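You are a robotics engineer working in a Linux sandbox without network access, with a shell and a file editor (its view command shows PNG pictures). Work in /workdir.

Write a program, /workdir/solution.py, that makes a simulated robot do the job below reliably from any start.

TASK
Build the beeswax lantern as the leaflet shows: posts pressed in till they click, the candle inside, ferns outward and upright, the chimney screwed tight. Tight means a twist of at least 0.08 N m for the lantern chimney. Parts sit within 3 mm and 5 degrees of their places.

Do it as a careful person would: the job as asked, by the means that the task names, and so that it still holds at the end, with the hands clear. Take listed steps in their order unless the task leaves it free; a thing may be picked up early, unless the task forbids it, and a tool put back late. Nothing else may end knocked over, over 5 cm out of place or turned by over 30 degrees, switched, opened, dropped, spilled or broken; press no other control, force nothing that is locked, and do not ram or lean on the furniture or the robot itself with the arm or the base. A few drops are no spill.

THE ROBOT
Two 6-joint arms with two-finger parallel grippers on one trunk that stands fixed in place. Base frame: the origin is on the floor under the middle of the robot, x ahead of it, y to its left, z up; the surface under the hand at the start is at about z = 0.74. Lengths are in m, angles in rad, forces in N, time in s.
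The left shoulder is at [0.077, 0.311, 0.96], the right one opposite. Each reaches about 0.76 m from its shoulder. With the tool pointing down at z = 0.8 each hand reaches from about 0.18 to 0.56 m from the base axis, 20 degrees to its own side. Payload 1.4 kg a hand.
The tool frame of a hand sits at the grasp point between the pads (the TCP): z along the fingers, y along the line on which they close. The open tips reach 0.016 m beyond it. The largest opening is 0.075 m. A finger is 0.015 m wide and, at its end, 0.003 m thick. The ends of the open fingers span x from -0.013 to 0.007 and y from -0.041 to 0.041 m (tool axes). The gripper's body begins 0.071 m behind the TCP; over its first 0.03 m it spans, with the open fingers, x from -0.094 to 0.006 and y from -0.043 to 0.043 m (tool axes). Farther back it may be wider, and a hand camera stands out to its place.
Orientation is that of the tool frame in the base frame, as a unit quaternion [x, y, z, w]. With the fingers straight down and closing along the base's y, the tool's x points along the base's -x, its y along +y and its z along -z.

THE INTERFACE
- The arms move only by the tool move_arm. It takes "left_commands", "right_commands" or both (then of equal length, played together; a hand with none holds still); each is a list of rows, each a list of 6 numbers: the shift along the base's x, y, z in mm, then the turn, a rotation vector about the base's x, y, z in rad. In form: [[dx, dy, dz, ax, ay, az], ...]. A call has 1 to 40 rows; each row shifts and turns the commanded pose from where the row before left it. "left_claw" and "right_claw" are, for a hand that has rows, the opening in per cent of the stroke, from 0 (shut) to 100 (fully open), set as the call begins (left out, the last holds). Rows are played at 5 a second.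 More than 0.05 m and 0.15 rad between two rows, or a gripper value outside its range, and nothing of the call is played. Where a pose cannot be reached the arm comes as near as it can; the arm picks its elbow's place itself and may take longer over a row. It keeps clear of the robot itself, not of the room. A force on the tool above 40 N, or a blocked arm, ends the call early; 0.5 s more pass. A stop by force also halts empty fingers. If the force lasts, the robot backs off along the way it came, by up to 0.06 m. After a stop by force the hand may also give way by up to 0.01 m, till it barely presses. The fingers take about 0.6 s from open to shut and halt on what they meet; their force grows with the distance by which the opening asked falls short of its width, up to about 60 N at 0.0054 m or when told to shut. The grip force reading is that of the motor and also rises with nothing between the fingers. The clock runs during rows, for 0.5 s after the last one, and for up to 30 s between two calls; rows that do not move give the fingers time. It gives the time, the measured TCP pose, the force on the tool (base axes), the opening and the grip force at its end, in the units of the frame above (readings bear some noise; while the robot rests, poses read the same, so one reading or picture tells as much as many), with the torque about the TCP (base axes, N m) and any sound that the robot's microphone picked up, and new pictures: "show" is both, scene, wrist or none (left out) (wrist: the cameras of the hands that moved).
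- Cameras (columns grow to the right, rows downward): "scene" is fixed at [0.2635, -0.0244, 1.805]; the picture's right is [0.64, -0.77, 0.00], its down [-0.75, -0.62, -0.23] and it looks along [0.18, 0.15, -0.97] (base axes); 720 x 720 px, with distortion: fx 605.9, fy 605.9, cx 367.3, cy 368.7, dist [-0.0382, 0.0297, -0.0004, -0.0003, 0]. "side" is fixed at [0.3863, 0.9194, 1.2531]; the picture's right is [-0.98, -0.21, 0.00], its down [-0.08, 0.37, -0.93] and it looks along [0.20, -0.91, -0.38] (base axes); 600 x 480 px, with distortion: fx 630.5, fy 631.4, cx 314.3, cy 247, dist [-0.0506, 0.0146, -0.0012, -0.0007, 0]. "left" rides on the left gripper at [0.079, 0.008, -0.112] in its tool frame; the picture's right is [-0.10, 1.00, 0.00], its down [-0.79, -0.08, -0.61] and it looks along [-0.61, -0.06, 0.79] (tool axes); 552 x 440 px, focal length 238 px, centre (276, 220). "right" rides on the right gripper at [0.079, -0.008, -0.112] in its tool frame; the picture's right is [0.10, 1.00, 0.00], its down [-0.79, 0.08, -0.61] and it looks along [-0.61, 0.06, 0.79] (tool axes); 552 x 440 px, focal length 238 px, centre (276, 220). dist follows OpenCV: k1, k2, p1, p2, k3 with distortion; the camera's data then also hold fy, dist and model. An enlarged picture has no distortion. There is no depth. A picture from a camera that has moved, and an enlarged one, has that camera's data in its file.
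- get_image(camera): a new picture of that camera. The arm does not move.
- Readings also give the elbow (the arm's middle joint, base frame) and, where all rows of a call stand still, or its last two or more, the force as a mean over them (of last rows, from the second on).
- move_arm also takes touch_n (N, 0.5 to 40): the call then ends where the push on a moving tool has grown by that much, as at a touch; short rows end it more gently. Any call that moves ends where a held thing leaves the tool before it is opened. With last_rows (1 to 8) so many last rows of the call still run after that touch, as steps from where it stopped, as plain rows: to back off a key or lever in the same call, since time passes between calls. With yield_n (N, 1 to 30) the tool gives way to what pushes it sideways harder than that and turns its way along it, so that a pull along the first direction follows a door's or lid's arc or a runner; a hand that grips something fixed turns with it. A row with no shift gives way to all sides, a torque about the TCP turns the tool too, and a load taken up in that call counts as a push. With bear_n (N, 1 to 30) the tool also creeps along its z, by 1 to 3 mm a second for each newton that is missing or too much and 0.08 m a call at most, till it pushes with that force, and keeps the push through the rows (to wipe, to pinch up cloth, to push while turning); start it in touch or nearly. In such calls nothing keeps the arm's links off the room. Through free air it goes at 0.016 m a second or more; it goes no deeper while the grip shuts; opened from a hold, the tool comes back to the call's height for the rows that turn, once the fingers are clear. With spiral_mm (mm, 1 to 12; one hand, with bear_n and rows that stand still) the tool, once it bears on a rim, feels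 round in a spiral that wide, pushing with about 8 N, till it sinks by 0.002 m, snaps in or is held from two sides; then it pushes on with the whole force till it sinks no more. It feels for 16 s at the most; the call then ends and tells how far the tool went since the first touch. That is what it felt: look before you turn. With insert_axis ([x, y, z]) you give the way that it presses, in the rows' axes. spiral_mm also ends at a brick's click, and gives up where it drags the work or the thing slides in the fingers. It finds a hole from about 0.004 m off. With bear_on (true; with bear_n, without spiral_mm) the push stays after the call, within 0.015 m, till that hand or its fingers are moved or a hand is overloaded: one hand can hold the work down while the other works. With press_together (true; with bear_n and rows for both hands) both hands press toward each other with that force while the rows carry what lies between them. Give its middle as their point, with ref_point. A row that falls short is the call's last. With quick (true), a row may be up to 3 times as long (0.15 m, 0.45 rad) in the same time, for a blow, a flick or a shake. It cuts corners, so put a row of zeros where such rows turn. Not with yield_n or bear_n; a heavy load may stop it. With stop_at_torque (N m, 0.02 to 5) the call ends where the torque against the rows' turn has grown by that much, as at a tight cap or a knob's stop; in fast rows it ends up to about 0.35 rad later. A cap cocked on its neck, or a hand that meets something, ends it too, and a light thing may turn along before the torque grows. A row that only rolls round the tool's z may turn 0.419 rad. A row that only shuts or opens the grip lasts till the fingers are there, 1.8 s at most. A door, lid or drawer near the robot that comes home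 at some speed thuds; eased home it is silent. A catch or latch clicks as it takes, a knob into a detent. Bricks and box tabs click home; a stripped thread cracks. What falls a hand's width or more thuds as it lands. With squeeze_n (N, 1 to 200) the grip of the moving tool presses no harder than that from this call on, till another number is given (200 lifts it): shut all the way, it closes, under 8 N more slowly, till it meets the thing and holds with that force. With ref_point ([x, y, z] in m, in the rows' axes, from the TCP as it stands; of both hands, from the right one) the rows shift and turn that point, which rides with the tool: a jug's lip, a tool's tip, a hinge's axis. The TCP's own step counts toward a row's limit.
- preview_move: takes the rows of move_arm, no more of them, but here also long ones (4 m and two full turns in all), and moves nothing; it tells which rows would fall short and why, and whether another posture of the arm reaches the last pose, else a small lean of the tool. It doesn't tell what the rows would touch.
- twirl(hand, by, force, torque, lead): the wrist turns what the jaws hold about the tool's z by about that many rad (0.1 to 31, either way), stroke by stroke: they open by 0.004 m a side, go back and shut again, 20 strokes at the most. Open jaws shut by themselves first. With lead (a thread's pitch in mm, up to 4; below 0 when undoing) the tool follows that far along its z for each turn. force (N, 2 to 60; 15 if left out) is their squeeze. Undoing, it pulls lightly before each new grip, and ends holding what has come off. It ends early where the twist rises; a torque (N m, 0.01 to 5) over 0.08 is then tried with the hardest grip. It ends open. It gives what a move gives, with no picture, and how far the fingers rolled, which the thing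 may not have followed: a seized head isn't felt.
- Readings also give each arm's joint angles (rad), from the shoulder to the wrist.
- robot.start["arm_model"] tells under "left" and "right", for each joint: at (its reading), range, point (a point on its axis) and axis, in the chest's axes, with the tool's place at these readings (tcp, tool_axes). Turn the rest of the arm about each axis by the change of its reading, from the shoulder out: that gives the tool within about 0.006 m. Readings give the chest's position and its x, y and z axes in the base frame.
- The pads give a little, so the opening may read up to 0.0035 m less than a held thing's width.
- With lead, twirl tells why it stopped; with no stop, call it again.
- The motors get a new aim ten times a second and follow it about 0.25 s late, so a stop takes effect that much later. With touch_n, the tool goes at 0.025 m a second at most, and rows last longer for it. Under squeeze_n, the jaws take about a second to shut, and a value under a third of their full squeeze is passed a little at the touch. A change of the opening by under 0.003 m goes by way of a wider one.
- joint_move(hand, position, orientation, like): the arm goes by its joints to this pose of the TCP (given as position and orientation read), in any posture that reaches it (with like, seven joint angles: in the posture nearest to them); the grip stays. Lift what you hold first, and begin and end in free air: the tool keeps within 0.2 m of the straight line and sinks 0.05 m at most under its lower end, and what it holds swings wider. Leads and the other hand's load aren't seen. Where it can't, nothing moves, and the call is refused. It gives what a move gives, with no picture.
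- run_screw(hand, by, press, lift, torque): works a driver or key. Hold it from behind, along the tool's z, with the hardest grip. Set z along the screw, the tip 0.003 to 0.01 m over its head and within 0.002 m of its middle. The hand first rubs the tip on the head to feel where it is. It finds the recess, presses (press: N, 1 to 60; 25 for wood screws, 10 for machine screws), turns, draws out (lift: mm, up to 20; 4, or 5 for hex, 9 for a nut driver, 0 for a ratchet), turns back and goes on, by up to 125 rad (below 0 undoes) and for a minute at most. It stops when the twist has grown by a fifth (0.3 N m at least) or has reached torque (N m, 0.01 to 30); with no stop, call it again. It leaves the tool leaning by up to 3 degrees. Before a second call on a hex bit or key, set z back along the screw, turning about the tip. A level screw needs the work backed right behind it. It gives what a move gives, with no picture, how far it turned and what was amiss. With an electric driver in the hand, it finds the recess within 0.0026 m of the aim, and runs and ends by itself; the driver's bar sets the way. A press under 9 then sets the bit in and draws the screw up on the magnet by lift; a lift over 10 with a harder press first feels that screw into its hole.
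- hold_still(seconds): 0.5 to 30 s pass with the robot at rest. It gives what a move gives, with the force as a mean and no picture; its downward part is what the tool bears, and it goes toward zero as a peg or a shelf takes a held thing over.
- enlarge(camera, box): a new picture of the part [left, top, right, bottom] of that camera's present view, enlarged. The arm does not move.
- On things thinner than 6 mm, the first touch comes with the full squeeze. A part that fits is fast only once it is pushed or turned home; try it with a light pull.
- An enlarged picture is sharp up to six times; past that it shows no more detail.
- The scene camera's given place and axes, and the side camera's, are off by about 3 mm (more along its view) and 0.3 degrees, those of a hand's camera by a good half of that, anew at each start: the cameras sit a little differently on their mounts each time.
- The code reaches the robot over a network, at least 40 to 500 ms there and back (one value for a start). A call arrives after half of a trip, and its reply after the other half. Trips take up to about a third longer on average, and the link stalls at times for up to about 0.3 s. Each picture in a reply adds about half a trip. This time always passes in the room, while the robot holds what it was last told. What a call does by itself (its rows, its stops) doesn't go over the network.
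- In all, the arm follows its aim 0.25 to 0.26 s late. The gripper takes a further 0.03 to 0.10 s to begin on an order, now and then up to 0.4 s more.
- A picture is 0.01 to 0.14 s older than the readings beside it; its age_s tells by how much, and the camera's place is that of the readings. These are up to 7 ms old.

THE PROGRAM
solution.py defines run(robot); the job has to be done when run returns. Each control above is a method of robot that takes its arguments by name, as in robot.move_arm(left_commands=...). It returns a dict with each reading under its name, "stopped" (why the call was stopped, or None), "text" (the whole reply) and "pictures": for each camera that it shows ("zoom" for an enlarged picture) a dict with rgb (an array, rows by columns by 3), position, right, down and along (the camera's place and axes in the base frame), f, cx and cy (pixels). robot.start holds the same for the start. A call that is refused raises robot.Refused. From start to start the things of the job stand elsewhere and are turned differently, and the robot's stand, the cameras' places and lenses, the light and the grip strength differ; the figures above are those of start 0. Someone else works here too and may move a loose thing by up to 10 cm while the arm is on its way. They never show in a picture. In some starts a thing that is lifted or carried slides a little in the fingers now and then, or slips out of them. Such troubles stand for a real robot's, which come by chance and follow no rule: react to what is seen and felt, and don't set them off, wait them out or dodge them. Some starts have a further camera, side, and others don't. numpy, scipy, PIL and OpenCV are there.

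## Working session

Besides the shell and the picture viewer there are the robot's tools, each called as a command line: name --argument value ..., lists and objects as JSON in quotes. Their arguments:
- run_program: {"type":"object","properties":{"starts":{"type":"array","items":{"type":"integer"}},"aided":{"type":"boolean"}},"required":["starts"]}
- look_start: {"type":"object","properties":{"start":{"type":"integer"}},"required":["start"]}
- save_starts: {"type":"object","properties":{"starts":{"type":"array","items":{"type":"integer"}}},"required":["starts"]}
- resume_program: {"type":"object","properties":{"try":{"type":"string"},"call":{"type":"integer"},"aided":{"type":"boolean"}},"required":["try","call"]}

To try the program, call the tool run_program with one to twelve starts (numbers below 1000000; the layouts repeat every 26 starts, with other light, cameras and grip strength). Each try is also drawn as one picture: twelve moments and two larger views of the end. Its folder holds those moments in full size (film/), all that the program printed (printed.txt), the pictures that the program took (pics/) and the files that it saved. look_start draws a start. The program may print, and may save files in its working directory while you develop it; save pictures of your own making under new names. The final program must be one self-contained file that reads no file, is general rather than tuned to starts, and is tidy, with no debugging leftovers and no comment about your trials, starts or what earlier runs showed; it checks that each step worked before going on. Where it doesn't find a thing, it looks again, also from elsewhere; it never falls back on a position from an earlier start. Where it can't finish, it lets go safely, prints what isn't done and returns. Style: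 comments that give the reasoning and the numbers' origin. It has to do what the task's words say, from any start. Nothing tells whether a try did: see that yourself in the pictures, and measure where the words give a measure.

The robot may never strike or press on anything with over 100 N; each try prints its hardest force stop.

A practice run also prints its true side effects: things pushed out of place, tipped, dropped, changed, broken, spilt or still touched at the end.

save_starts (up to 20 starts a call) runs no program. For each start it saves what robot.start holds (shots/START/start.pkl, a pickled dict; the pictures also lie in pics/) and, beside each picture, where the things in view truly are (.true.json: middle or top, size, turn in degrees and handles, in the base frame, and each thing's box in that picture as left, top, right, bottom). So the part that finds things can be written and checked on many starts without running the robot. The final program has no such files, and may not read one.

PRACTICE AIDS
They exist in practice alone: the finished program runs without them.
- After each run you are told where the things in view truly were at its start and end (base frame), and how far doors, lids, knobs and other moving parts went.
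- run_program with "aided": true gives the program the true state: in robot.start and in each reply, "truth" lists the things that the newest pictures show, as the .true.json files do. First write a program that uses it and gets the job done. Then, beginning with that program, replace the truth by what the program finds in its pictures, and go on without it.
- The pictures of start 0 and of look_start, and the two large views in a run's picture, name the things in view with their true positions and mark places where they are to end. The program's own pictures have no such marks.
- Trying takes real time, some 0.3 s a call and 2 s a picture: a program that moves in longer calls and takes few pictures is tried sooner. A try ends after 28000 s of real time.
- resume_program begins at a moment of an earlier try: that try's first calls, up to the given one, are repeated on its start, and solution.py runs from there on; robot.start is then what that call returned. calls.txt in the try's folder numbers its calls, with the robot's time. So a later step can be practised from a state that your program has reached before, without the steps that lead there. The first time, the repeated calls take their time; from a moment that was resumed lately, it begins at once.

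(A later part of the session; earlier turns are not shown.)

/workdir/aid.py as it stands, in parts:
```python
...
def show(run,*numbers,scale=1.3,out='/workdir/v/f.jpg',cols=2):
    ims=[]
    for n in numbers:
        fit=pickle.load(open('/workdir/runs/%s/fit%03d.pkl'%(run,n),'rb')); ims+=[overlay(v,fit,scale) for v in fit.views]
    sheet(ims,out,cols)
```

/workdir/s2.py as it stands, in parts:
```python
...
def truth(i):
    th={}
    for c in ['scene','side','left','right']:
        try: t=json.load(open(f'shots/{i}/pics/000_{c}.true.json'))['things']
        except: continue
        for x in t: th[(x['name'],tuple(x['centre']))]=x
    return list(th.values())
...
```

```bash
cd /workdir && cat src/30_vision.py src/20_shapes.py
```

```text
# ---------------------------------------------------------------------------
# Measuring: shapes are fitted to the edges in pictures
# ---------------------------------------------------------------------------
class Frame:
    """A pose in its parent's axes, or in the base frame if it has none."""

    def __init__(self, T, parent=None):
        self.T, self.parent = T.copy(), parent

    def world(self):
        return self.T if self.parent is None else self.parent.world() @ self.T

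    def lineage(self):
        return [self] + (self.parent.lineage() if self.parent else [])

    def attach(self, parent):
        """From now on it rides with `parent`."""
        self.T = self.world() if parent is None else inverse(parent.world()) @ self.world()
        self.parent = parent


class Body(Frame):
    """A frame with a shape. `margin` widens it where it hides other things."""
    margin = 0.0005
    doubt = None        # the spread of its pose, till it has been seen from close by
    slot = seat = None  # the place in a holder that it was taken from, and the one that it is to go to

    def __init__(self, kind, T, parent=None, shape=None):
        super().__init__(T, parent)
        self.kind, self.shape = kind, shape or SHAPES[kind]


BORDER = 121     # px round a picture's edge maps, so that a search may slide past them


class View:
    """A picture and the frame of the camera that took it."""

    def __init__(self, picture, frame):
        self.frame = frame
        self.f, self.cx, self.cy = picture["f"], picture["cx"], picture["cy"]
        image = picture["rgb"]
        if "dist" in picture:
            K = np.array([[self.f, 0, self.cx], [0, picture["fy"], self.cy], [0, 0, 1]])
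            ideal = np.array([[self.f, 0, self.cx], [0, self.f, self.cy], [0, 0, 1]])
            image = cv2.undistort(image, K, np.asarray(picture["dist"], float), None, ideal)
        self.image = cv2.GaussianBlur(image.astype(np.float32), (0, 0), 0.7)
        self.height, self.width = image.shape[:2]
        self.maps = {}

    def project(self, points):
        """Pixels and depths of points in the base frame."""
        local = apply(inverse(self.frame.world()), points)
        depth = np.maximum(local[..., 2], 1e-3)
        return local[..., :2] / depth[..., None] * self.f + (self.cx, self.cy), depth

    def on_level(self, pixels, z):
        """Where the rays through these pixels meet the height z."""
        C = self.frame.world()
        pixels = np.asarray(pixels, float)
        rays = np.concatenate([(pixels - (self.cx, self.cy)) / self.f, np.ones_like(pixels[..., :1])], -1)
        rays = rays @ C[:3, :3].T
        return C[:3, 3] + rays * ((z - C[2, 3]) / rays[..., 2:])

    def inside(self, pixels, margin=3):
        return ((pixels >= margin) & (pixels < (self.width - margin, self.height - margin))).all(-1)

    def edge_maps(self, scale):
        """For eight directions, how clear a colour step across each one the reduced picture has."""
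        if scale not in self.maps:
            image = cv2.resize(self.image, None, fx=scale, fy=scale, interpolation=cv2.INTER_AREA)
            gx = cv2.Sobel(image, cv2.CV_32F, 1, 0, scale=1 / 8)
            gy = cv2.Sobel(image, cv2.CV_32F, 0, 1, scale=1 / 8)
            xx, yy, xy = (gx * gx).sum(2), (gy * gy).sum(2), (gx * gy).sum(2)
            total = xx + yy + 1e-6
            contrast = np.sqrt(total) / (image.mean(2) + 25)
            shares = [(math.cos(a) ** 2 * xx + math.sin(a) ** 2 * yy + math.sin(2 * a) * xy) / total
                      for a in np.arange(8) * np.pi / 8]
            maps = np.float32([contrast / (contrast + 0.15) * share ** 4 for share in shares])
            self.maps = {scale: np.pad(maps, ((0, 0), (BORDER, BORDER), (BORDER, BORDER)), constant_values=maps.mean() * 2)}
        return self.maps[scale]

    def colours(self, pixels):
        """The colours at a two-dimensional array of places (pixel middles lie at .5)."""
        pixels = (pixels - 0.5).astype(np.float32)
        return cv2.remap(self.image, pixels, None, cv2.INTER_LINEAR, borderMode=cv2.BORDER_REPLICATE)


def camera_pose(picture):
    axes = np.column_stack([picture["right"], picture["down"], picture["along"]])
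    u, _, vt = np.linalg.svd(axes)
    return pose(u @ vt, picture["position"])


def zoom(robot, camera, pixels, size, least):
    """An enlarged picture that holds the pixels and is at least `least` px wide."""
    size = np.array(size, float)
    low, high = np.clip(pixels.min(0), 0, size), np.clip(pixels.max(0), 0, size)
    half = size / 2 * min(1.0, max(((high - low + 12) / size).max(), least / size[0]))
    middle = np.clip((low + high) / 2, half, size - half)
    box = np.concatenate([middle - half, middle + half]).round().astype(int).tolist()
    return robot.enlarge(camera=camera, box=box)["pictures"]["zoom"]


def unhidden(eye, points, bodies, owner=None):
    """Which points (base frame) no body hides from the eye."""
    seen = np.ones(len(points), bool)
    for body in bodies:
        back = inverse(body.world())
        local_eye, local = apply(back, eye), apply(back, points)
        # A body's own edges lie on its surface, so it is taken a little smaller.
        grow = -0.0002 if body is owner else body.margin
        for solid in body.shape.solids:
            seen &= ~solid.hides(local_eye, local, grow)
    return seen


class Edges:
    """The edge points of one body that one view should show."""

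    def __init__(self, view, body, screens):
        self.view, self.body = view, body
        T, eye = body.world(), view.frame.world()[:3, 3]
        points, tangents, weights = body.shape.edges_from(apply(inverse(T), eye))
        world = apply(T, points)
        pixels, depth = view.project(world)
        # An edge that runs nearly along the line of sight has no direction in the picture.
        across = norm(np.cross(tangents @ T[:3, :3].T, unit(world - eye)), axis=1)
        keep = view.inside(pixels) & (depth > 0.02) & (across > 0.25)
        keep[keep] = unhidden(eye, world[keep], screens, body)
        self.points, self.tangents, self.weights = points[keep], tangents[keep], weights[keep]
        self.found = self.pixels = self.normals = np.zeros((0, 2))
        self.strength = np.zeros(0)

    def place(self):
        T = self.body.world()
        self.world = apply(T, self.points)
        self.pixels, self.depth = self.view.project(self.world)
        ahead = self.view.project(apply(T, self.points + self.tangents * 1e-4))[0]
        along = unit(ahead - self.pixels)
        self.normals = np.c_[-along[:, 1], along[:, 0]]

    def search(self, reach):
        """Finds for each point the clearest colour step within `reach` (m) across it."""
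        self.place()
        window = np.clip(reach * self.view.f / self.depth, 1.2, 30)
        half = int(window.max() * 2) + 4
        offsets = np.arange(-half, half + 1) * 0.5
        along = np.c_[self.normals[:, 1], -self.normals[:, 0]]
        line = self.pixels[:, None] + self.normals[:, None] * offsets[None, :, None]
        profile = sum(self.view.colours(line + along[:, None] * s) for s in (-2, -1, 0, 1, 2)) / 5
        step = norm(profile[:, 2:] - profile[:, :-2], axis=2)
        # A step counts relative to the brightness round it, so that dark parts keep their edges.
        contrast = (step / (profile[:, 1:-1].mean(2) + 25))[:, 1:-1]
        offsets = offsets[2:-2]
        left, middle, right = step[:, :-2], step[:, 1:-1], step[:, 2:]
        peak = (middle >= left) & (middle > right) & (abs(offsets) <= window[:, None])
        clear = contrast / (contrast + 0.12)
        merit = np.where(peak, clear * np.exp(-0.5 * (offsets / window[:, None] * 1.3) ** 2), 0)
        best, rows = merit.argmax(1), np.arange(len(merit))
        a, b, c = left[rows, best], middle[rows, best], right[rows, best]
        offset = offsets[best] + 0.25 * np.clip((a - c) / np.minimum(a - 2 * b + c, -1e-6), -1, 1)
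        self.found = self.pixels + self.normals * offset[:, None]
        self.strength = np.where(merit[rows, best] > 0, np.clip(contrast[rows, best] / 0.1 - 0.25, 0, 1), 0)
        self.window = window

    def misses(self):
        return ((self.found - self.pixels) * self.normals).sum(1)

    def close(self):
        return abs(self.misses()) < np.maximum(0.8, 0.0004 * self.view.f / self.depth)

    def slopes(self, frames):
        """How each point moves across its edge as each free frame is nudged."""
        C = self.view.frame.world()
        flat = (self.pixels - (self.view.cx, self.view.cy)) / self.view.f
        push = np.c_[self.normals, -(self.normals * flat).sum(1)] * (self.view.f / self.depth)[:, None]
        push = push @ C[:3, :3].T
        J = np.zeros((len(push), 6 * len(frames)))
        for k, frame in enumerate(frames):
            sign = (frame in self.body.lineage()) - (frame in self.view.frame.lineage())
            if sign:
                T = frame.world()
                own = push @ T[:3, :3]
                J[:, 6 * k:6 * k + 6] = sign * np.c_[own, np.cross(apply(inverse(T), self.world), own)]
        return J


def direction_bins(normals):
    return np.round(np.arctan2(normals[:, 1], normals[:, 0]) / (np.pi / 8)).astype(int) % 8


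class Fit:
    """Moves frames till the bodies' edges lie on those in the views.

    `free` tells for each frame that may move how sure its present pose is:
    the standard deviations of three shifts and three turns in its own axes,
    or their covariance. `screens` are further bodies that may hide edges.
    """

    def __init__(self, views, bodies, screens, free):
        self.views, self.bodies = list(views), list(bodies)
        self.screens = self.bodies + [s for s in screens if s not in self.bodies]
        self.frames = list(free)
        self.spreads = [np.diag(np.square(s)) if np.ndim(s) == 1 else s for s in free.values()]
        self.expected = [f.T for f in self.frames]
        self.prior = block_diag(*[np.linalg.inv(s) for s in self.spreads])
        self.information = self.prior
        self.sets = []

    def visible(self, views, bodies):
        sets = [Edges(view, body, self.screens) for view in views for body in bodies]
        return [edges for edges in sets if len(edges.points)]

    def refine(self, reaches=(0.004, 0.0025, 0.0015, 0.001, 0.0007)):
        """Gauss-Newton steps, with the edges sought within an ever shorter reach (m)."""
        for stage, reach in enumerate(reaches):
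            if stage % 2 == 0:
                self.sets = self.visible(self.views, self.bodies)
            for edges in self.sets:
                edges.search(reach)
            for _ in range(3):
                H, g = self.prior, -self.prior @ np.concatenate([self.change(f) for f in self.frames])
                for edges in self.sets:
                    edges.place()
                    miss = edges.misses()
                    # Cauchy weights drop the points that caught a foreign edge.
                    weight = edges.weights * edges.strength / (1 + (miss / (0.35 * edges.window)) ** 2)
                    # Errors along one edge go together, so a point counts as if 1 px off.
                    weight = weight / np.maximum(1.0, 0.3 * edges.window) ** 2
                    J = edges.slopes(self.frames)
                    H = H + J.T @ (J * weight[:, None])
                    g = g + J.T @ (miss * weight)
                self.information = H
                for frame, step in zip(self.frames, np.linalg.solve(H, g).reshape(-1, 6)):
                    frame.T = frame.T @ nudge(step)
        for edges in self.sets:
            edges.place()
        return self

    def change(self, frame):
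        return step_of(inverse(self.expected[self.frames.index(frame)]) @ frame.T)

    def doubt(self, frame):
        k = 6 * self.frames.index(frame)
        return np.linalg.inv(self.information)[k:k + 6, k:k + 6]

    def undo(self):
        for frame, T in zip(self.frames, self.expected):
            frame.T = T

    def support(self, bodies=None, level=False):
        """The share of the expected edge points (or of those on level edges) that were found, and their number."""
        hits = total = 0.0
        for edges in self.sets:
            if edges.body in (bodies or self.bodies):
                weights = edges.weights * (1 - level * abs(edges.tangents[:, 2]))
                hits += (weights * edges.strength * edges.close()).sum()
                total += weights.sum()
        return hits / max(total, 1e-9), total

    def seek(self, frame, bodies, tries, grain):
        """Likely poses of a frame that is too far off for `refine`, best first.

        Poses are drawn from the frame's spread. Each one's edges are slid across
        the first view, reduced to `grain` m a pixel, to where they match best.
        """
        view, start, spread = self.views[0], frame.T, self.spreads[self.frames.index(frame)]
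        sets = self.visible([view], bodies)
        if not sets:
            return [start]
        for edges in sets:
            edges.place()
        scale = min(1.0, math.ceil(np.median(np.concatenate([e.depth for e in sets])) / view.f / grain * 20) / 20)
        root, prior = np.linalg.cholesky(spread), np.linalg.inv(spread)
        sway = np.concatenate([norm(e.slopes([frame]) @ root, axis=1) for e in sets])
        reach = int(np.clip(2.5 * np.percentile(sway, 80) * scale, 3, BORDER // 2))
        windows = np.lib.stride_tricks.sliding_window_view(view.edge_maps(scale), (2 * reach + 1,) * 2, axis=(1, 2))
        weights = np.concatenate([e.weights for e in sets]).astype(np.float32)
        home = np.vstack([e.pixels for e in sets]).mean(0)
        chance = np.random.default_rng(0)
        chosen = chance.permutation(len(weights))[:400]
        found = []
        for attempt in range(tries):
            drawn = root @ chance.normal(size=6) * (attempt > 0)
            frame.T = start @ nudge(drawn)
            for edges in sets:
                edges.place()
            pixels, normals = np.vstack([e.pixels for e in sets]), np.vstack([e.normals for e in sets])
            recentre = home - pixels.mean(0)
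            corner = np.floor((pixels[chosen] + recentre) * scale).astype(int) + BORDER - reach
            corner = np.clip(corner, 0, np.array(windows.shape[2:0:-1]) - 1)
            score = np.tensordot(weights[chosen], windows[direction_bins(normals[chosen]), corner[:, 1], corner[:, 0]], 1)
            row, column = np.unravel_index(score.argmax(), score.shape)
            slide = recentre + (np.array([column, row]) - reach) / scale
            # The pose that the spread makes likeliest among those that slide the edges so.
            J = np.vstack([e.slopes([frame]) for e in sets]) * scale * 0.3
            change = np.linalg.solve(J.T @ J + prior, J.T @ (normals @ slide) * scale * 0.3 - prior @ drawn)
            found.append((score.max(), (pixels.mean(0) + slide) * scale, frame.T @ nudge(change)))
        frame.T = start
        found.sort(key=lambda item: -item[0])
        best = []
        for item in found:
            if len(best) < 3 and item[0] >= 0.8 * found[0][0] and all(norm(item[1] - b[1]) > 2.5 for b in best):
                best.append(item)
        return [item[2] for item in best]

    def locate(self, frame, tries=30, grain=0.001):
        """Seeks a frame, refines from its present pose and from each likely one, and keeps the best outcome."""
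        before = [f.T for f in self.frames]
        moving = [b for b in self.bodies if (frame in b.lineage()) != (frame in self.views[0].frame.lineage())]
        outcomes = []
        for guess in [frame.T] * (tries > 1) + self.seek(frame, moving, tries, grain):
            for f, T in zip(self.frames, before):
                f.T = T
            frame.T = guess
            share, count = self.refine().support(moving)
            outcomes.append((share * count, self.sets, self.information, [f.T for f in self.frames]))
        _, self.sets, self.information, poses = max(outcomes, key=lambda outcome: outcome[0])
        for f, T in zip(self.frames, poses):
            f.T = T
        for edges in self.sets:
            edges.place()
        return self


# ---------------------------------------------------------------------------
# Shapes: convex solids that hide things, and the edges that a picture shows
# ---------------------------------------------------------------------------
class Solid:
    """A convex body, as its corners and the planes round it."""

    def __init__(self, corners, planes=None):
        self.corners = np.asarray(corners, float)
        if planes is None:
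            planes = np.unique(ConvexHull(self.corners).equations.round(6), axis=0)
        self.planes = planes
        self.middle = self.corners.mean(0)
        self.radius = norm(self.corners - self.middle, axis=1).max()

    def moved(self, T):
        normals = self.planes[:, :3] @ T[:3, :3].T
        return Solid(apply(T, self.corners), np.c_[normals, self.planes[:, 3] - normals @ T[:3, 3]])

    def hides(self, eye, points, grow):
        """Whether the way from the eye to each point leads through the solid."""
        rays = points - eye
        length = norm(rays, axis=1)
        to_middle = self.middle - eye
        along = rays @ to_middle / length
        reach = self.radius + max(grow, 0) * 2
        near = (to_middle @ to_middle - along ** 2 < reach ** 2) & (along - reach < length)
        hidden = np.zeros(len(points), bool)
        if near.any():
            rate = rays[near] @ self.planes[:, :3].T
            rate[rate == 0] = 1e-12
            t = -(self.planes[:, :3] @ eye + self.planes[:, 3] - grow) / rate
            enter = np.where(rate < 0, t, 0).max(1)
            leave = np.where(rate > 0, t, 1).min(1)
            hidden[near] = enter < np.minimum(leave, 1)
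        return hidden


def block(x, y, z):
    return Solid(list(itertools.product(x, y, z)))


def ring_points(radius, z, count, centre=(0, 0)):
    a = np.arange(count) * 2 * np.pi / count
    return np.c_[centre[0] + radius * np.cos(a), centre[1] + radius * np.sin(a), np.full(count, z)]


def drum(r0, z0, r1, z1):
    return Solid(np.vstack([ring_points(r0, z0, 24), ring_points(r1, z1, 24)]))


class Shape:
    """Edges as points with their direction, round flanks, solids, and bounds to keep clear of."""

    def __init__(self):
        self.points = np.zeros((0, 3))
        self.tangents = np.zeros((0, 3))
        self.weights = np.zeros(0)
        self.flanks = []
        self.solids = []
        self.bounds = []

    def bound(self, x, y, z, T=np.eye(4)):
        ends = np.array([x, y, z], float)
        self.bounds.append((T @ shift(*ends.mean(1)), abs(ends[:, 1] - ends[:, 0]) / 2))
        return self

    def skin(self, spacing=0.012):
        """Points spread over the surfaces of the bounds."""
        points = []
        for T, half in self.bounds:
            grid = np.array(list(itertools.product(*[np.linspace(-h, h, math.ceil(2 * h / spacing) + 1) for h in half])))
            points.append(apply(T, grid[(abs(grid) >= half - 1e-9).any(1)]))
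        return np.vstack(points)

    def _add(self, points, tangents, weight):
        self.points = np.vstack([self.points, points])
        self.tangents = np.vstack([self.tangents, np.broadcast_to(tangents, points.shape)])
        self.weights = np.append(self.weights, np.broadcast_to(weight, len(points)))

    def line(self, a, b, spacing, weight=1.0):
        a, b = np.asarray(a, float), np.asarray(b, float)
        count = max(1, round(norm(b - a) / spacing))
        self._add(a + np.outer((np.arange(count) + 0.5) / count, b - a), unit(b - a), weight)

    def rectangle(self, x, y, z, spacing, weight=1.0):
        corners = [(x[0], y[0], z), (x[1], y[0], z), (x[1], y[1], z), (x[0], y[1], z)]
        for k in range(4):
            self.line(corners[k - 1], corners[k], spacing, weight)

    def circle(self, radius, z, count, centre=(0, 0), weight=1.0):
        spokes = ring_points(1, 0, count)
        self._add(ring_points(radius, z, count, centre), np.cross(UPRIGHT, spokes), weight)

    def box(self, x, y, z, spacing, foot=1.0):
        """A block with its edges; `foot` weighs those that a shadow may blur."""
        self.solids.append(block(x, y, z))
        self.rectangle(x, y, z[1], spacing)
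        if foot:
            self.rectangle(x, y, z[0], spacing, foot)
        for cx, cy in itertools.product(x, y):
            self.line((cx, cy, z[0]), (cx, cy, z[1]), spacing)

    def flank(self, radius, z0, z1, count):
        """An upright cylinder's two outlines, which depend on the viewpoint."""
        self.flanks.append((np.eye(4), radius, z0 + (np.arange(count) + 0.5) / count * (z1 - z0)))

    def include(self, other, T):
        self._add(apply(T, other.points), other.tangents @ T[:3, :3].T, other.weights)
        self.flanks += [(T @ F, radius, heights) for F, radius, heights in other.flanks]
        self.solids += [solid.moved(T) for solid in other.solids]
        self.bounds += [(T @ B, half) for B, half in other.bounds]
        return self

    def edges_from(self, eye):
        """Points, directions and weights of the edges, seen from `eye` (own axes)."""
        points, tangents, weights = [self.points], [self.tangents], [self.weights]
        for F, radius, heights in self.flanks:
            e = apply(inverse(F), eye)
            spread = math.acos(min(1.0, radius / max(math.hypot(e[0], e[1]), 1e-9)))
            for a in math.atan2(e[1], e[0]) + np.array([-spread, spread]):
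                line = np.c_[np.full((len(heights), 2), (radius * math.cos(a), radius * math.sin(a))), heights]
                points.append(apply(F, line))
                tangents.append(np.tile(F[:3, 2], (len(heights), 1)))
                weights.append(np.ones(len(heights)))
        return np.vstack(points), np.vstack(tangents), np.concatenate(weights)
```

```bash
cd /workdir && cat build.sh traced.py aid.py | head -220; cat seg.sh; ls runs | tail -5; ls runs/036*/ | head -20
```

```text
#!/bin/bash
# build.sh [target]: joins src/*.py into one file
cat src/*.py | python3 -c "
import sys,re
s=sys.stdin.read()
s=re.sub(r'\n{4,}','\n\n\n',s).rstrip()+'\n'
open('${1:-solution.py}','w').write(s)"
python3 -m py_compile ${1:-solution.py} && wc ${1:-solution.py}
import sys; sys.path.insert(0,'/workdir')
from aid import *
OPT['draw']=False
trace()
def run(robot): devrun(robot)
"""Development only: world from the truth, logging, drawing of fits, checkpoints."""
import sys; sys.path.insert(0,'/workdir')
from lib import *
import lib,re,functools,traceback,s2
CWD=os.getcwd()
def start_number():
    return int(re.search(r'start(\d+)',CWD).group(1))
def truth_now():
    os.chdir('/workdir'); T=s2.truth(start_number()%26); os.chdir(CWD); return T
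def world_from_truth(bench,T):
    d=dict(truth_poses(T)); th=bench.things
    for n in ('base','post holder','pane holder','roof','candle','chimney'):
        if n in d: th.append(Body(n,d[n]))
    for k in range(4):
        th.append(Body('post',shift((k-1.5)*0.048,0,0.008),bench.all('post holder')[0]))
        th.append(Body('pane',shift(0,(k-1.5)*0.04,0.006),bench.all('pane holder')[0]))
def extra(r): return [l for l in r['text'].split('\n') if not any(l.startswith(k) for k in('left_','right_','chest','t:','stops so far','left joints','right joints'))]
def rep(h,tag=''):
    print('  '*DEPTH[0]+'#%d'%h.robot.n,h.name[0],tag,(h.T[:3,3]*1000).round(1),'lag',((h.q-h.aim())*1000).round().astype(int),'F',h.force,'w',h.opening,h.reply[h.name+'_grip_force'],extra(h.reply) or '',flush=True)
COUNT=[0]; DEPTH=[0]; OPT=dict(draw=True,dump=True,mute=0)
def _hand_state(s): return {k:v for k,v in s.__dict__.items() if k not in('robot','reply')}
Hand.__getstate__=_hand_state
def _view_state(s): return dict(s.__dict__,maps={},image=s.image.round().clip(0,255).astype(np.uint8))
def _view_set(s,d): s.__dict__.update(d,image=d['image'].astype(np.float32))
View.__getstate__=_view_state; View.__setstate__=_view_set
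def draw(fit,tag='',scale=1.6):
    COUNT[0]+=1
    if OPT['draw']: sheet([overlay(v,fit,scale) for v in fit.views],'fit%03d.jpg'%COUNT[0],2)
    if OPT['dump']: pickle.dump(fit,open('fit%03d.pkl'%COUNT[0],'wb'))
    kinds={}
    for b in fit.bodies: kinds.setdefault(b.kind,[]).append(b)
    print('  '*DEPTH[0]+'fit',COUNT[0],tag,' '.join('%s %.2f/%d'%(k,*fit.support(v)) for k,v in kinds.items()),'|',' '.join('%s %s'%(getattr(f,'kind','f'),(fit.change(f)*1000).round(1).tolist()) for f in fit.frames if abs(fit.change(f)).max()>0.0003),flush=True)
def off(a,b): return (step_of(inverse(b)@a)*1000).round(1)
INFIT=[0]
def _wrapfit(name):
    f=getattr(Fit,name)
    @functools.wraps(f)
    def g(s,*a,**k):
        INFIT[0]+=1
        try: r=f(s,*a,**k)
        finally: INFIT[0]-=1
        if not INFIT[0] and TRACE[0] and not OPT['mute']: draw(s,name)
        return r
    setattr(Fit,name,g)
TRACE=[False]
def _short(a):
    if isinstance(a,Hand): return a.name
    if isinstance(a,Body): return a.kind
    if isinstance(a,Grip): return 'grip(tilt %.0f)'%(np.degrees(np.arctan2(a.tool[2,0]*-1,-a.tool[2,2])))
    if isinstance(a,(float,int,str,bool)): return str(round(a,4) if isinstance(a,float) else a)
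    if isinstance(a,np.ndarray) and a.shape==(4,4): return str((a[:3,3]*1000).round().astype(int))
    if isinstance(a,tuple): return '('+','.join(map(_short,a))+')'
    return '.'
def _wrapstep(cls,name):
    f=getattr(cls,name)
    @functools.wraps(f)
    def g(s,*a,**k):
        print('  '*DEPTH[0]+'> %s(%s) #%d'%(name,','.join(map(_short,a)),s.robot.n),flush=True); DEPTH[0]+=1
        try:
            r=f(s,*a,**k)
            if r is not None: print('  '*DEPTH[0]+'=',_short(r))
            if name in('press','sight') and a[0].held: print('  '*DEPTH[0]+'off',off(a[0].held.world(),a[1].world()))
            return r
        except Trouble as e:
            print('  '*DEPTH[0]+'!! TROUBLE',e,flush=True); raise
        finally: DEPTH[0]-=1
    setattr(cls,name,g)
def trace():
    TRACE[0]=True; sys.stdout=open('out.txt','w')
    _wrapfit('refine'); _wrapfit('locate')
    quiet={'other','all','family','screens','obstacles','strain','above','seats','park','apart_from','limbs','skin','nearest_hand','overviews','unmounted','vacant','steps','free_spots','choose','lower','pairing','site','hold_for','best_goal'}|set(getattr(lib,'QUIET',()))
    for cls in Job.__mro__[:-1]:
        for name,f in list(cls.__dict__.items()):
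            if callable(f) and not name.startswith('_') and name not in quiet: _wrapstep(cls,name)
    ff=Job.find_ferns
    def f2(s):
        ff(s); print('FERNS',[round(yaw_of(p.T)/DEG) for p in s.all('pane')],flush=True)
    f2.__name__='find_ferns'; Job.find_ferns=f2
    find=Chart.find; match=Chart.match
    def fi(s,t,*a):
        OPT['mute']+=1; r=find(s,t,*a); OPT['mute']-=1; print('  '*DEPTH[0]+'FIND',t.kind,round(r,2),_short(t.T),round(yaw_of(t.T)/DEG),flush=True); return r
    def ma(s,t,*a):
        OPT['mute']+=1; r=match(s,t,*a); OPT['mute']-=1
        if not OPT['mute'] and r[0]: print('  '*DEPTH[0]+'MATCH',t.kind,round(r[0],2),_short(t.T),round(yaw_of(t.T)/DEG),flush=True)
        return r
    Chart.find=fi; Chart.match=ma
    play=Hand.play; steer=Hand.steer; ins=[0]
    def p(s,*a,**k):
        r=play(s,*a,**k)
        if not ins[0] or extra(s.reply): rep(s,'claw %.3f'%k['claw'] if k.get('claw') is not None else '')
        return r
    def st(s,frame,goal,*a,**k):
        n=s.robot.n; ins[0]+=1
        try: r=steer(s,frame,goal,*a,**k)
        finally: ins[0]-=1
        if s.robot.n>n: print('  '*DEPTH[0]+'steer',r,s.robot.n-n,off(frame.world(),goal))
        return r
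    Hand.play=p; Hand.steer=st
def checkpoint(job,name):
    h=job.hands[0]; h.wait(1)
    pickle.dump({k:v for k,v in job.__dict__.items() if k!='robot'},open('state_%s.pkl'%name,'wb')); print('CHECKPOINT',name,job.robot.n,time.strftime('%H:%M:%S'),flush=True)
def restore(robot,path):
    job=Job.__new__(Job); job.__dict__.update(pickle.load(open('/workdir/runs/'+path,'rb'))); job.robot=robot; job.__dict__.setdefault('lookout',None)
    for h in job.hands:
        h.robot=robot; h.note(robot.start); h.__dict__.setdefault('misplaced',[]); h.regain_command()
    if not job.all('trunk'): job.things.append(Body('trunk',np.eye(4)))
    for t in job.things:
        if t.kind in SHAPES: t.shape=SHAPES[t.kind]
    return job
def devrun(robot,state=None,only=None,setup=None):
    r=Log(robot)
    j=restore(r,state) if state else Job(r)
    if setup: setup(j)
    try:
        for k,step in enumerate(j.steps()):
            if only and k not in only: continue
            if k<getattr(j,'at',0): continue
            j.at=k
            if k: checkpoint(j,str(k))
            j.attempt(step)
        print('ALL DONE'); print('ALL DONE',r.n,file=sys.__stdout__)
    except Trouble as t: print('GAVE UP',t); print('GAVE UP',step.__name__,t,file=sys.__stdout__)
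    except Exception: traceback.print_exc(file=sys.stdout); sys.stdout.flush(); raise
    j.clear_hands()
    sys.stdout.flush()
def show(run,*numbers,scale=1.3,out='/workdir/v/f.jpg',cols=2):
    ims=[]
    for n in numbers:
        fit=pickle.load(open('/workdir/runs/%s/fit%03d.pkl'%(run,n),'rb')); ims+=[overlay(v,fit,scale) for v in fit.views]
    sheet(ims,out,cols)
#!/bin/bash
# seg.sh RUN PATTERN BEFORE [nth] [width] [after]: the lines before the nth match
n=$(grep -nE "$2" runs/$1/out.txt | sed -n "${4:-1}p" | cut -d: -f1)
sed -n "$((n>$3?n-$3:1)),$((n+${6:-0}))p" runs/$1/out.txt | sed 's/^ *//; s/  */ /g; s/\[ /[/g; s/lag \[[^]]*\] //' | cut -c1-${5:-150}
036_start248
036_start249
036_start251
036_start253
036_start254
runs/036_start236/:
calls.txt
film
film.png
fit001.pkl
fit002.pkl
fit003.pkl
fit004.pkl
fit005.pkl
fit006.pkl
fit007.pkl
fit008.pkl
fit009.pkl
fit010.pkl
fit011.pkl
fit012.pkl
fit013.pkl
fit014.pkl
fit015.pkl
fit016.pkl
```

```bash
cd /workdir && cat t25.py t39.py dev.py lib.py ed.py
```

```text
"""offline feasibility"""
from aid import *
import sys
class Fake:
    class Refused(Exception): pass
    def joint_move(s,**k): raise s.Refused()
    def __init__(s,i): s.start=pickle.load(open('/workdir/shots/%d/start.pkl'%i,'rb')); s.n=0
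def job(i):
    j=Job(Fake(i)); d={}
    for k in (i%26+26,i%26):
        for x in s2.truth(k): d[NAMES.get(x['name'],x['name'])]=x
    for t in j.things:
        if t.kind in CUES and t.kind in d:
            x=d[t.kind]; t.T=standing(*x['centre'][:2],x['yaw']*DEG,x['centre'][2]-x['size'][2]/2)
    p=j.robot.start['pictures']['scene']; c=Chart(View(p,Frame(camera_pose(p)))); j.front_edge=c.front_edge(); j.things.append(Body('leaflet',c.leaflet()))
    return j
def tilt(g): return np.degrees(np.arccos(-g.tool[2,2]))
def say(r): return 'inf' if r[0]==np.inf else '%.1f%s%d'%(r[0],r[1].name[0],round(tilt(r[2])))
EYE=os.environ.get('EYE')
if __name__=='__main__':
  for i in map(int,sys.argv[1:]):
    t0=time.time(); j=job(i); out='%2d '%i
    goal,way,inway=j.site(); out+='site %.2f %.2f %s|'%(*goal[:2,3],[t.kind for t in inway] or '')
    for t in inway:
        r=j.choose(t,GRIPS[t.kind],j.free_spots(t,[Body('base',T) for T in way]),0.03); out+=' aside '+say(r)
        if len(r)>1: t.T=r[4].T
    out+=' drag '+'/'.join(say(j.hold_for(j.base,GRIPS['base'],between(j.base.T,goal,p))) for p in (1,.6,.3))
    j.base.T=goal
    def mount(part,seats,mouth,tol,forces,clear=0.028):
        global out
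        r=j.choose(part,GRIPS[part.kind],seats,mouth+clear); out+=' '+say(r)
        if r[0]>AWKWARD and part.kind in CUES:
            a=j.choose(part,GRIPS[part.kind],j.free_spots(part),0.03); out+='>'+say(a)
            if len(a)>1:
                part.T=a[4].T; r=j.choose(part,GRIPS[part.kind],seats,mouth+clear); out+='>'+say(r)
        seat=r[4] if len(r)>1 else seats[0]
        if len(r)>1 and EYE:
            h=r[1]; par,T0=part.parent,part.T; part.parent,part.T,h.held=h,inverse(r[2].tool),part; h.opening=r[2].width; h.shape=gripper_shape(h.opening)
            j.park(j.other(h)) 
            try: j.insert(h,seat,mouth,tol,clear)
            except StopIteration:
                e=j.lookout
                if e is None: out+='(NO EYE)'
                else: d=e.camera.world()[:3,3]-up(seat.world(),mouth)[:3,3]; out+='(%.0f %.1f)'%(norm(d)*100,abs(unit(d)@seat.world()[:3,1]))
            h.held=None
        part.T,part.parent=seat.T,j.base; j.mounted.append(part)
    def travel(h,T,claw=None):
        global out
        if EYE and not h.held and h.T[2,3]>0:
            try: Job.travel(j,h,T,claw)
            except Trouble: out+='(X)'; raise
        h.note_joints(h.joints_for(T)[0])
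    for h in j.hands: h.follow=lambda *a,**k:True
    def sight(*a): raise StopIteration
    def drag(t,grips,goal,*a,**k):
        global out
        out+=' DRAG %.0fmm %.0fdeg '%(gap(t.T,goal)[0]*1000,gap(t.T,goal)[1]/DEG)+say(j.hold_for(t,grips,goal)); t.T=goal
    j.bring_base=lambda:None; j.travel=travel; j.sight=sight; j.drag=drag
    j.mount=mount; last=None
    for st in j.steps()[3:-1]:
        if st!=last: out+=' |'+st.__name__[6:8]
        last=st
        try: st()
        except Trouble as e: out+=' !!'+str(e)
    print(out,'%.0fs'%(time.time()-t0),flush=True)
from aid import *
import sys
def segs(name,q):
    T,p,a=chain(name,q); l=arm_line(name,q)
    return {'up':np.linspace(l[0],l[1],12),'f1':np.linspace(l[1],l[2],5),'f2':np.linspace(l[2],l[3],12),'wr':np.linspace(l[3],l[4],4),'hand':apply(T,gripper_skin(0.03)[::3])}
def calls(run,hand):
    cmd=None
    for n,name,kw,r,tag in load('runs/'+run):
        if hand+'_joint angles' not in r: continue
        if name=='joint_move' and kw['hand']==hand: cmd=pose(Rotation.from_quat(kw['orientation']).as_matrix(),kw['position'])
        if name=='move_arm' and hand+'_commands' in kw and cmd is not None:
            for row in kw[hand+'_commands']: cmd=pose(rotation(row[3:])@cmd[:3,:3],cmd[:3,3]+np.array(row[:3])/1000)
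            yield n,cmd,r,kw
if __name__=='__main__':
  run,hand,a,b=sys.argv[1],sys.argv[2],int(sys.argv[3]),int(sys.argv[4])
  for n,cmd,r,kw in calls(run,hand):
    if a<=n<=b:
        q={h:np.delete(r[h+'_joint angles'],2) for h in SIDE}; A,B=segs(hand,q[hand]),segs(OTHER[hand],q[OTHER[hand]])
        d=sorted((norm(A[i][:,None]-B[j],axis=2).min(),i,j) for i in A for j in B)
        print(n,len(kw[hand+'_commands']),(forward(hand,q[hand])[:3,3]*1000).round().astype(int),'dev',((forward(hand,q[hand])[:3,3]-cmd[:3,3])*1000).round().astype(int),'lag',((q[hand]-solve_joints(hand,cmd)[0])*1000).round().astype(int),'q',q[hand].round(2),' '.join('%s-%s %.0f'%(i,j,x*1000) for x,i,j in d[:2]),'REACH'*('reach' in r['text']))
"""Development helpers (never part of the final program)."""
import pickle, json, glob, os, time
import numpy as np, cv2
from scipy.spatial.transform import Rotation as Ro
np.set_printoptions(precision=4,suppress=True,linewidth=170)
class Log:
    """Wraps the robot and keeps every call with its reply."""
    def __init__(s,robot):
        s.r=robot; s.start=robot.start; s.Refused=robot.Refused; s.n=0; s.f=open('log.pkl','wb'); s.tag=''
        s.dump('start',{},robot.start)
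    def dump(s,name,kw,r):
        q={k:v for k,v in r.items() if k!='pictures'}
        q['pictures']={c:{k:v for k,v in p.items() if k!='rgb'} for c,p in r.get('pictures',{}).items()}
        pickle.dump((s.n,name,kw,q,s.tag),s.f); s.f.flush()
    def __getattr__(s,name):
        def call(**kw):
            r=getattr(s.r,name)(**kw); s.n+=1; s.dump(name,kw,r); return r
        return call
def load(run):
    out=[]
    with open(f'{run}/log.pkl','rb') as f:
        while True:
            try: out.append(pickle.load(f))
            except EOFError: break
    return out
def pic(path):
    path=path.replace('.png','')
    p=json.load(open(path+'.json'))
    for k in('position','right','down','along','dist'):
        if k in p: p[k]=np.array(p[k])
    p['rgb']=cv2.imread(path+'.png')[:,:,::-1].copy()
    return p
def sheet(ims,path,cols=3,w=None):
    ims=[cv2.imread(i) if isinstance(i,str) else i for i in ims]
    if w: ims=[cv2.resize(i,(w,int(round(i.shape[0]*w/i.shape[1]))),interpolation=cv2.INTER_AREA) for i in ims]
    H=max(i.shape[0] for i in ims);W=max(i.shape[1] for i in ims)
    rows=(len(ims)+cols-1)//cols
    o=np.zeros((H*rows,W*cols,3),np.uint8)
    for k,i in enumerate(ims): o[k//cols*H:k//cols*H+i.shape[0],k%cols*W:k%cols*W+i.shape[1]]=i
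    cv2.imwrite(path,o)
"""Loads the parts of the program into one namespace, with drawing aids."""
import glob as _g
for _f in sorted(_g.glob('/workdir/src/*.py')): exec(compile(open(_f).read(),_f,'exec'))
from dev import Log,load,pic,sheet
import os,json,pickle,time
def overlay(view,sets,scale=2,crop=None):
    sets=getattr(sets,'sets',sets)
    im=cv2.resize(view.image.clip(0,255).astype(np.uint8)[:,:,::-1],None,fx=scale,fy=scale,interpolation=cv2.INTER_CUBIC)
    im=(255*(im/255.)**0.7).astype(np.uint8)
    for e in sets:
        if e.view is not view: continue
        e.place()
        ok=(abs(e.misses())<np.maximum(0.8,0.0004*view.f/e.depth))&(e.strength>0.3) if len(e.found)==len(e.pixels) else np.zeros(len(e.pixels),bool)
        for p,n,o in zip(e.pixels,e.normals,ok):
            t=np.array([n[1],-n[0]])*2.5; c=p*scale-0.5
            cv2.line(im,tuple(((c-t)*16).astype(int)),tuple(((c+t)*16).astype(int)),(0,255,0) if o else (255,0,255),1,cv2.LINE_AA,4)
    if crop is not None: im=im[int(crop[1]*scale):int(crop[3]*scale),int(crop[0]*scale):int(crop[2]*scale)]
    return im
def runpics(run):
    """log entries with their pictures attached"""
    L=load(run); files=sorted(_g.glob(run+'/pics/*.png'),key=lambda f:int(os.path.basename(f).split('_')[0]))
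    groups={}
    for f in files: groups.setdefault(int(os.path.basename(f).split('_')[0]),[]).append(f)
    keys=sorted(groups); k=0
    for e in L:
        if e[3]['pictures']:
            for f in groups[keys[k]]:
                c=os.path.basename(f)[:-4].split('_')[1]
                if c in e[3]['pictures']: e[3]['pictures'][c]['file']=f
            k+=1
    return L
def getpic(p):
    p=dict(p); p['rgb']=cv2.imread(p['file'])[:,:,::-1].copy(); return p
NAMES={'lantern base':'base','lantern post':'post','beeswax pane':'pane','lantern roof':'roof','votive candle':'candle','lantern chimney':'chimney','post holder':'post holder','pane holder':'pane holder'}
def truth_poses(T):
    return [(NAMES[x['name']],standing(x['centre'][0],x['centre'][1],x['yaw']*DEG,x['foot_top_z'][0])) for x in T if x['name'] in NAMES]
def edit(f,*pairs):
    s=open(f).read()
    for a,b in pairs:
        assert s.count(a)==1,(f,a,s.count(a))
        s=s.replace(a,b)
    open(f,'w').write(s)
```

```bash
cd /workdir && grep -nE "TROUBLE|GAVE UP|CHECKPOINT 14" runs/036_start254/out.txt | head -30; echo; grep -nE "TROUBLE|GAVE UP|CHECKPOINT 14" runs/036_start243/out.txt | head -30; n=$(grep -n "CHECKPOINT 14" runs/036_start254/out.txt | cut -d: -f1); sed -n "$n,$((n+70))p" runs/036_start254/out.txt | sed 's/^ *//; s/  */ /g; s/\[ /[/g' | cut -c1-170
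```

```text
944:CHECKPOINT 14 651 05:59:07
972:              !! TROUBLE the fingers missed the chimney
973:            !! TROUBLE the fingers missed the chimney
974:          !! TROUBLE the fingers missed the chimney
975:        !! TROUBLE the fingers missed the chimney
976:      !! TROUBLE the fingers missed the chimney
977:    !! TROUBLE the fingers missed the chimney
1010:              !! TROUBLE the fingers missed the chimney
1011:            !! TROUBLE the fingers missed the chimney
1012:          !! TROUBLE the fingers missed the chimney
1013:        !! TROUBLE the fingers missed the chimney
1014:      !! TROUBLE the fingers missed the chimney
1015:    !! TROUBLE the fingers missed the chimney
1032:          !! TROUBLE the chimney is out of reach
1033:        !! TROUBLE the chimney is out of reach
1034:      !! TROUBLE the chimney is out of reach
1035:    !! TROUBLE the chimney is out of reach
1048:          !! TROUBLE the chimney is out of reach
1049:        !! TROUBLE the chimney is out of reach
1050:      !! TROUBLE the chimney is out of reach
1051:    !! TROUBLE the chimney is out of reach
1064:          !! TROUBLE the chimney is out of reach
1065:        !! TROUBLE the chimney is out of reach
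1066:      !! TROUBLE the chimney is out of reach
1067:    !! TROUBLE the chimney is out of reach
1080:          !! TROUBLE the chimney is out of reach
1081:        !! TROUBLE the chimney is out of reach
1082:      !! TROUBLE the chimney is out of reach
1083:    !! TROUBLE the chimney is out of reach
1084:  !! TROUBLE the chimney is out of reach

809:CHECKPOINT 14 505 05:50:00
815:          !! TROUBLE the chimney is out of reach
816:        !! TROUBLE the chimney is out of reach
817:      !! TROUBLE the chimney is out of reach
818:    !! TROUBLE the chimney is out of reach
836:          !! TROUBLE the chimney is out of reach
837:        !! TROUBLE the chimney is out of reach
838:      !! TROUBLE the chimney is out of reach
839:    !! TROUBLE the chimney is out of reach
852:          !! TROUBLE the chimney is out of reach
853:        !! TROUBLE the chimney is out of reach
854:      !! TROUBLE the chimney is out of reach
855:    !! TROUBLE the chimney is out of reach
868:          !! TROUBLE the chimney is out of reach
869:        !! TROUBLE the chimney is out of reach
870:      !! TROUBLE the chimney is out of reach
871:    !! TROUBLE the chimney is out of reach
884:          !! TROUBLE the chimney is out of reach
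885:        !! TROUBLE the chimney is out of reach
886:      !! TROUBLE the chimney is out of reach
887:    !! TROUBLE the chimney is out of reach
900:          !! TROUBLE the chimney is out of reach
901:        !! TROUBLE the chimney is out of reach
902:      !! TROUBLE the chimney is out of reach
903:    !! TROUBLE the chimney is out of reach
904:  !! TROUBLE the chimney is out of reach
905:GAVE UP the chimney is out of reach
CHECKPOINT 14 651 05:59:07
> attempt(.) #651
> mount_chimney() #651
> mount(chimney,.,0.003,(0.0006,0.0006,0.0012,0.012,0.012,0.05),(2)) #651
> fetch(chimney,.,.,0.031) #651
> set_aside(chimney,.) #651
> take(left,chimney,grip(tilt 59)) #651
> reach_for(left,chimney,grip(tilt 59)) #651
> travel(right,[252 -461 1020]) #651
#652 r [251.2 -459.7 1018.2] lag [4 -3 5 2 -3 -1] F [-0.7 2.2 -1.6] w 0.075 0.0 
> travel(left,[708 76 817]) #652
#653 l claw 0.068 [709. 76.6 819.8] lag [1 -11 -19 20 6 2] F [-4.3 1.7 1.5] w 0.068 0.1 
> look(left,chimney) #653
fit 193 locate chimney 0.71/194 | hand [-1.4, 0.2, -0.7, -0.8, 0.9, 1.4] chimney [1.3, -2.0, -0.1, -0.6, -1.0, -0.0]
#656 l [733.1 63.5 794.6] lag [-2 -9 -14 16 -3 -8] F [-5.8 1.8 0.9] w 0.068 0.0 
> look(left,chimney) #656
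fit 194 locate chimney 0.69/170 | hand [-0.1, -0.4, -0.3, -0.3, -1.4, 0.7] chimney [0.6, 0.9, -0.0, -0.7, 1.0, 0.1]
fit 195 locate chimney 0.69/170 | hand [-0.1, -0.4, -0.3, -0.3, -1.4, 0.7] chimney [0.6, 0.9, -0.0, -0.7, 1.0, 0.0]
fit 196 locate chimney 0.69/174 | hand [-0.2, 0.0, -0.1, -0.4, -0.9, 0.7] chimney [0.9, 1.3, -0.1, -1.5, 1.2, -2.5]
steer True 4 [0.8 -0.2 -0.6 -13.9 2.3 1.1]
#663 l [734.3 65.4 772. ] lag [1 -13 -10 23 1 1] F [-2.5 1.1 0.7] w 0.068 0.1 
steer False 4 [-5.4 0.2 -0.9 4.8 -5.7 -2.2]
> pinch(left,chimney,grip(tilt 59)) #667
#668 l claw 0.000 [735. 64.6 771.6] lag [2 0 -25 22 2 -4] F [1.2 0.3 0.5] w 0.0472 51.4 
> let_go(left,grip(tilt 59)) #668
#669 l [733.9 65. 772.8] lag [0 -3 -7 21 0 0] F [-4.6 2. 0.8] w 0.0472 51.0 
#670 l claw 0.061 [734.1 64.9 772.1] lag [0 -1 -7 17 0 0] F [-0.1 0.3 0.3] w 0.0612 0.1 
#671 l [730.9 65.7 788.7] lag [-2 26 -4 3 4 0] F [0.9 0.7 -1.9] w 0.0612 0.1 
!! TROUBLE the fingers missed the chimney
!! TROUBLE the fingers missed the chimney
!! TROUBLE the fingers missed the chimney
!! TROUBLE the fingers missed the chimney
!! TROUBLE the fingers missed the chimney
!! TROUBLE the fingers missed the chimney
> withdraw(left) #671
#672 l [730.3 65.9 823.9] lag [0 22 -4 2 5 -2] F [1.1 0. -0.9] w 0.0612 0.0 
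> withdraw(right) #672
> survey() #672
> travel(left,[252 461 1020]) #672
#673 l [250.9 461.7 1020.8] lag [3 11 -10 -1 0 -3] F [1.4 1. 0.7] w 0.0612 0.0 
MATCH base 0.93 [376 -72 741] -99
MATCH chimney 0.63 [750 59 740] -20
MATCH pane holder 1.0 [491 -213 740] -71
MATCH post holder 0.94 [483 305 740] -80
FIND roof rest 0.84 [700 399 740] -90
> mount_chimney() #674
> mount(chimney,.,0.003,(0.0006,0.0006,0.0012,0.012,0.012,0.05),(2)) #674
> fetch(chimney,.,.,0.031) #674
> set_aside(chimney,.) #674
> take(left,chimney,grip(tilt 59)) #674
> reach_for(left,chimney,grip(tilt 59)) #674
> travel(left,[709 74 817]) #674
#675 l claw 0.068 [706.8 71.8 816.4] lag [1 -11 -1 23 5 -2] F [-3.7 0.4 -0.8] w 0.0682 0.1 
> look(left,chimney) #675
fit 197 locate chimney 0.70/198 | hand [-0.6, -0.1, -0.2, 0.1, 3.5, -0.0] chimney [-2.3, 1.9, -0.0, 0.0, -1.6, -0.0]
#678 l [731.6 66.9 793.9] lag [4 -12 -7 14 5 4] F [-5.6 1.6 1. ] w 0.0682 0.1 
> look(left,chimney) #678
fit 198 locate chimney 0.72/166 | hand [-0.2, 0.4, -0.4, -0.6, -2.0, 0.8] chimney [0.5, -0.9, -0.1, -0.7, 1.5, 0.0]
steer True 3 [-1. -0. -1.1 7.8 -4.5 3.7]
#684 l [730.7 66.7 767.8] lag [-4 -15 6 15 -9 -7] F [-8.3 3.6 2.8] w 0.0682 0.1 
> pinch(left,chimney,grip(tilt 59)) #684
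#685 l claw 0.000 [732.6 65.6 769.6] lag [-2 -10 -5 12 -3 -7] F [1.4 0.2 -0.2] w 0.0 39.7 
> let_go(left,grip(tilt 59)) #685
#686 l [732.5 65.6 771. ] lag [-2 -1 -6 12 0 0] F [-6.4 0.6 1. ] w 0.0 40.0 
#687 l claw 0.061 [732.5 65.6 771. ] lag [-2 -1 -6 12 0 0] F [-1.1 -0.4 1. ] w 0.0611 0.0 
#688 l [730.5 66.2 790.7] lag [-2 22 -3 -4 4 0] F [2.8 0. -0.9] w 0.0611 0.0 
!! TROUBLE the fingers missed the chimney
!! TROUBLE the fingers missed the chimney
!! TROUBLE the fingers missed the chimney
!! TROUBLE the fingers missed the chimney
!! TROUBLE the fingers missed the chimney
```

```bash
cd /workdir && python3 -c "
from aid import *
show('036_start254',194,198,scale=1.3)
for k in (20,46,9,35):
    for x in s2.truth(k):
        if 'chimney' in x['name']: print(k,x)
"; n=$(grep -n "CHECKPOINT 14" runs/036_start243/out.txt | cut -d: -f1); sed -n "$n,$((n+28))p" runs/036_start243/out.txt | sed 's/^ *//; s/  */ /g; s/\[ /[/g' | cut -c1-170; grep -n "chimney" runs/036_start243/out.txt | head; grep -lE "take\((left|right),chimney,grip\(tilt (47|5.)" runs/*/out.txt
```

```text
20 {'name': 'lantern chimney', 'centre': [0.754, 0.063, 0.762], 'size': [0.052, 0.052, 0.044], 'yaw': 41.0, 'tilt': 0, 'foot_top_z': [0.74, 0.784], 'box': [445, 298, 466, 320]}
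46 {'name': 'lantern chimney', 'centre': [0.754, 0.063, 0.762], 'size': [0.052, 0.052, 0.044], 'yaw': 41.0, 'tilt': 0, 'foot_top_z': [0.74, 0.784], 'box': [439, 298, 465, 320]}
9 {'name': 'lantern chimney', 'centre': [0.226, 0.356, 0.762], 'size': [0.052, 0.052, 0.044], 'yaw': -62.0, 'tilt': 0, 'foot_top_z': [0.74, 0.784]}
35 {'name': 'lantern chimney', 'centre': [0.226, 0.356, 0.762], 'size': [0.052, 0.052, 0.044], 'yaw': -62.0, 'tilt': 0, 'foot_top_z': [0.74, 0.784]}
CHECKPOINT 14 505 05:50:00
> attempt(.) #505
> mount_chimney() #505
> mount(chimney,.,0.003,(0.0006,0.0006,0.0012,0.012,0.012,0.05),(2)) #505
> fetch(chimney,.,.,0.031) #505
> set_aside(chimney,.) #505
!! TROUBLE the chimney is out of reach
!! TROUBLE the chimney is out of reach
!! TROUBLE the chimney is out of reach
!! TROUBLE the chimney is out of reach
> withdraw(left) #505
#506 l [268. -43.2 934.8] lag [1 10 5 -3 2 4] F [-0.5 0.3 -1. ] w 0.0553 0.0 
> withdraw(right) #506
> survey() #506
> travel(left,[252 461 1020]) #506
#509 l [252.4 461.3 1022.5] lag [3 11 -15 8 5 4] F [1.5 0.4 0.4] w 0.0553 0.1 
> travel(right,[252 -461 1020]) #509
#510 r [251.3 -461.3 1021.4] lag [1 9 -10 6 -7 -1] F [1.7 -1.1 1.3] w 0.0753 0.0 
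MATCH base 0.77 [313 -48 741] -90
MATCH chimney 0.67 [216 352 740] -90
MATCH pane holder 0.85 [456 -316 740] -110
MATCH post holder 0.96 [307 166 740] -129
MATCH roof rest 0.83 [538 348 740] -90
> mount_chimney() #511
> mount(chimney,.,0.003,(0.0006,0.0006,0.0012,0.012,0.012,0.05),(2)) #511
> fetch(chimney,.,.,0.031) #511
> set_aside(chimney,.) #511
!! TROUBLE the chimney is out of reach
!! TROUBLE the chimney is out of reach
11:      FIND chimney 0.65 [216 352 740] -90
811:  > mount_chimney() #505
812:    > mount(chimney,.,0.003,(0.0006,0.0006,0.0012,0.012,0.012,0.05),(2)) #505
813:      > fetch(chimney,.,.,0.031) #505
814:        > set_aside(chimney,.) #505
815:          !! TROUBLE the chimney is out of reach
816:        !! TROUBLE the chimney is out of reach
817:      !! TROUBLE the chimney is out of reach
818:    !! TROUBLE the chimney is out of reach
828:    MATCH chimney 0.67 [216 352 740] -90
runs/036_start254/out.txt
```

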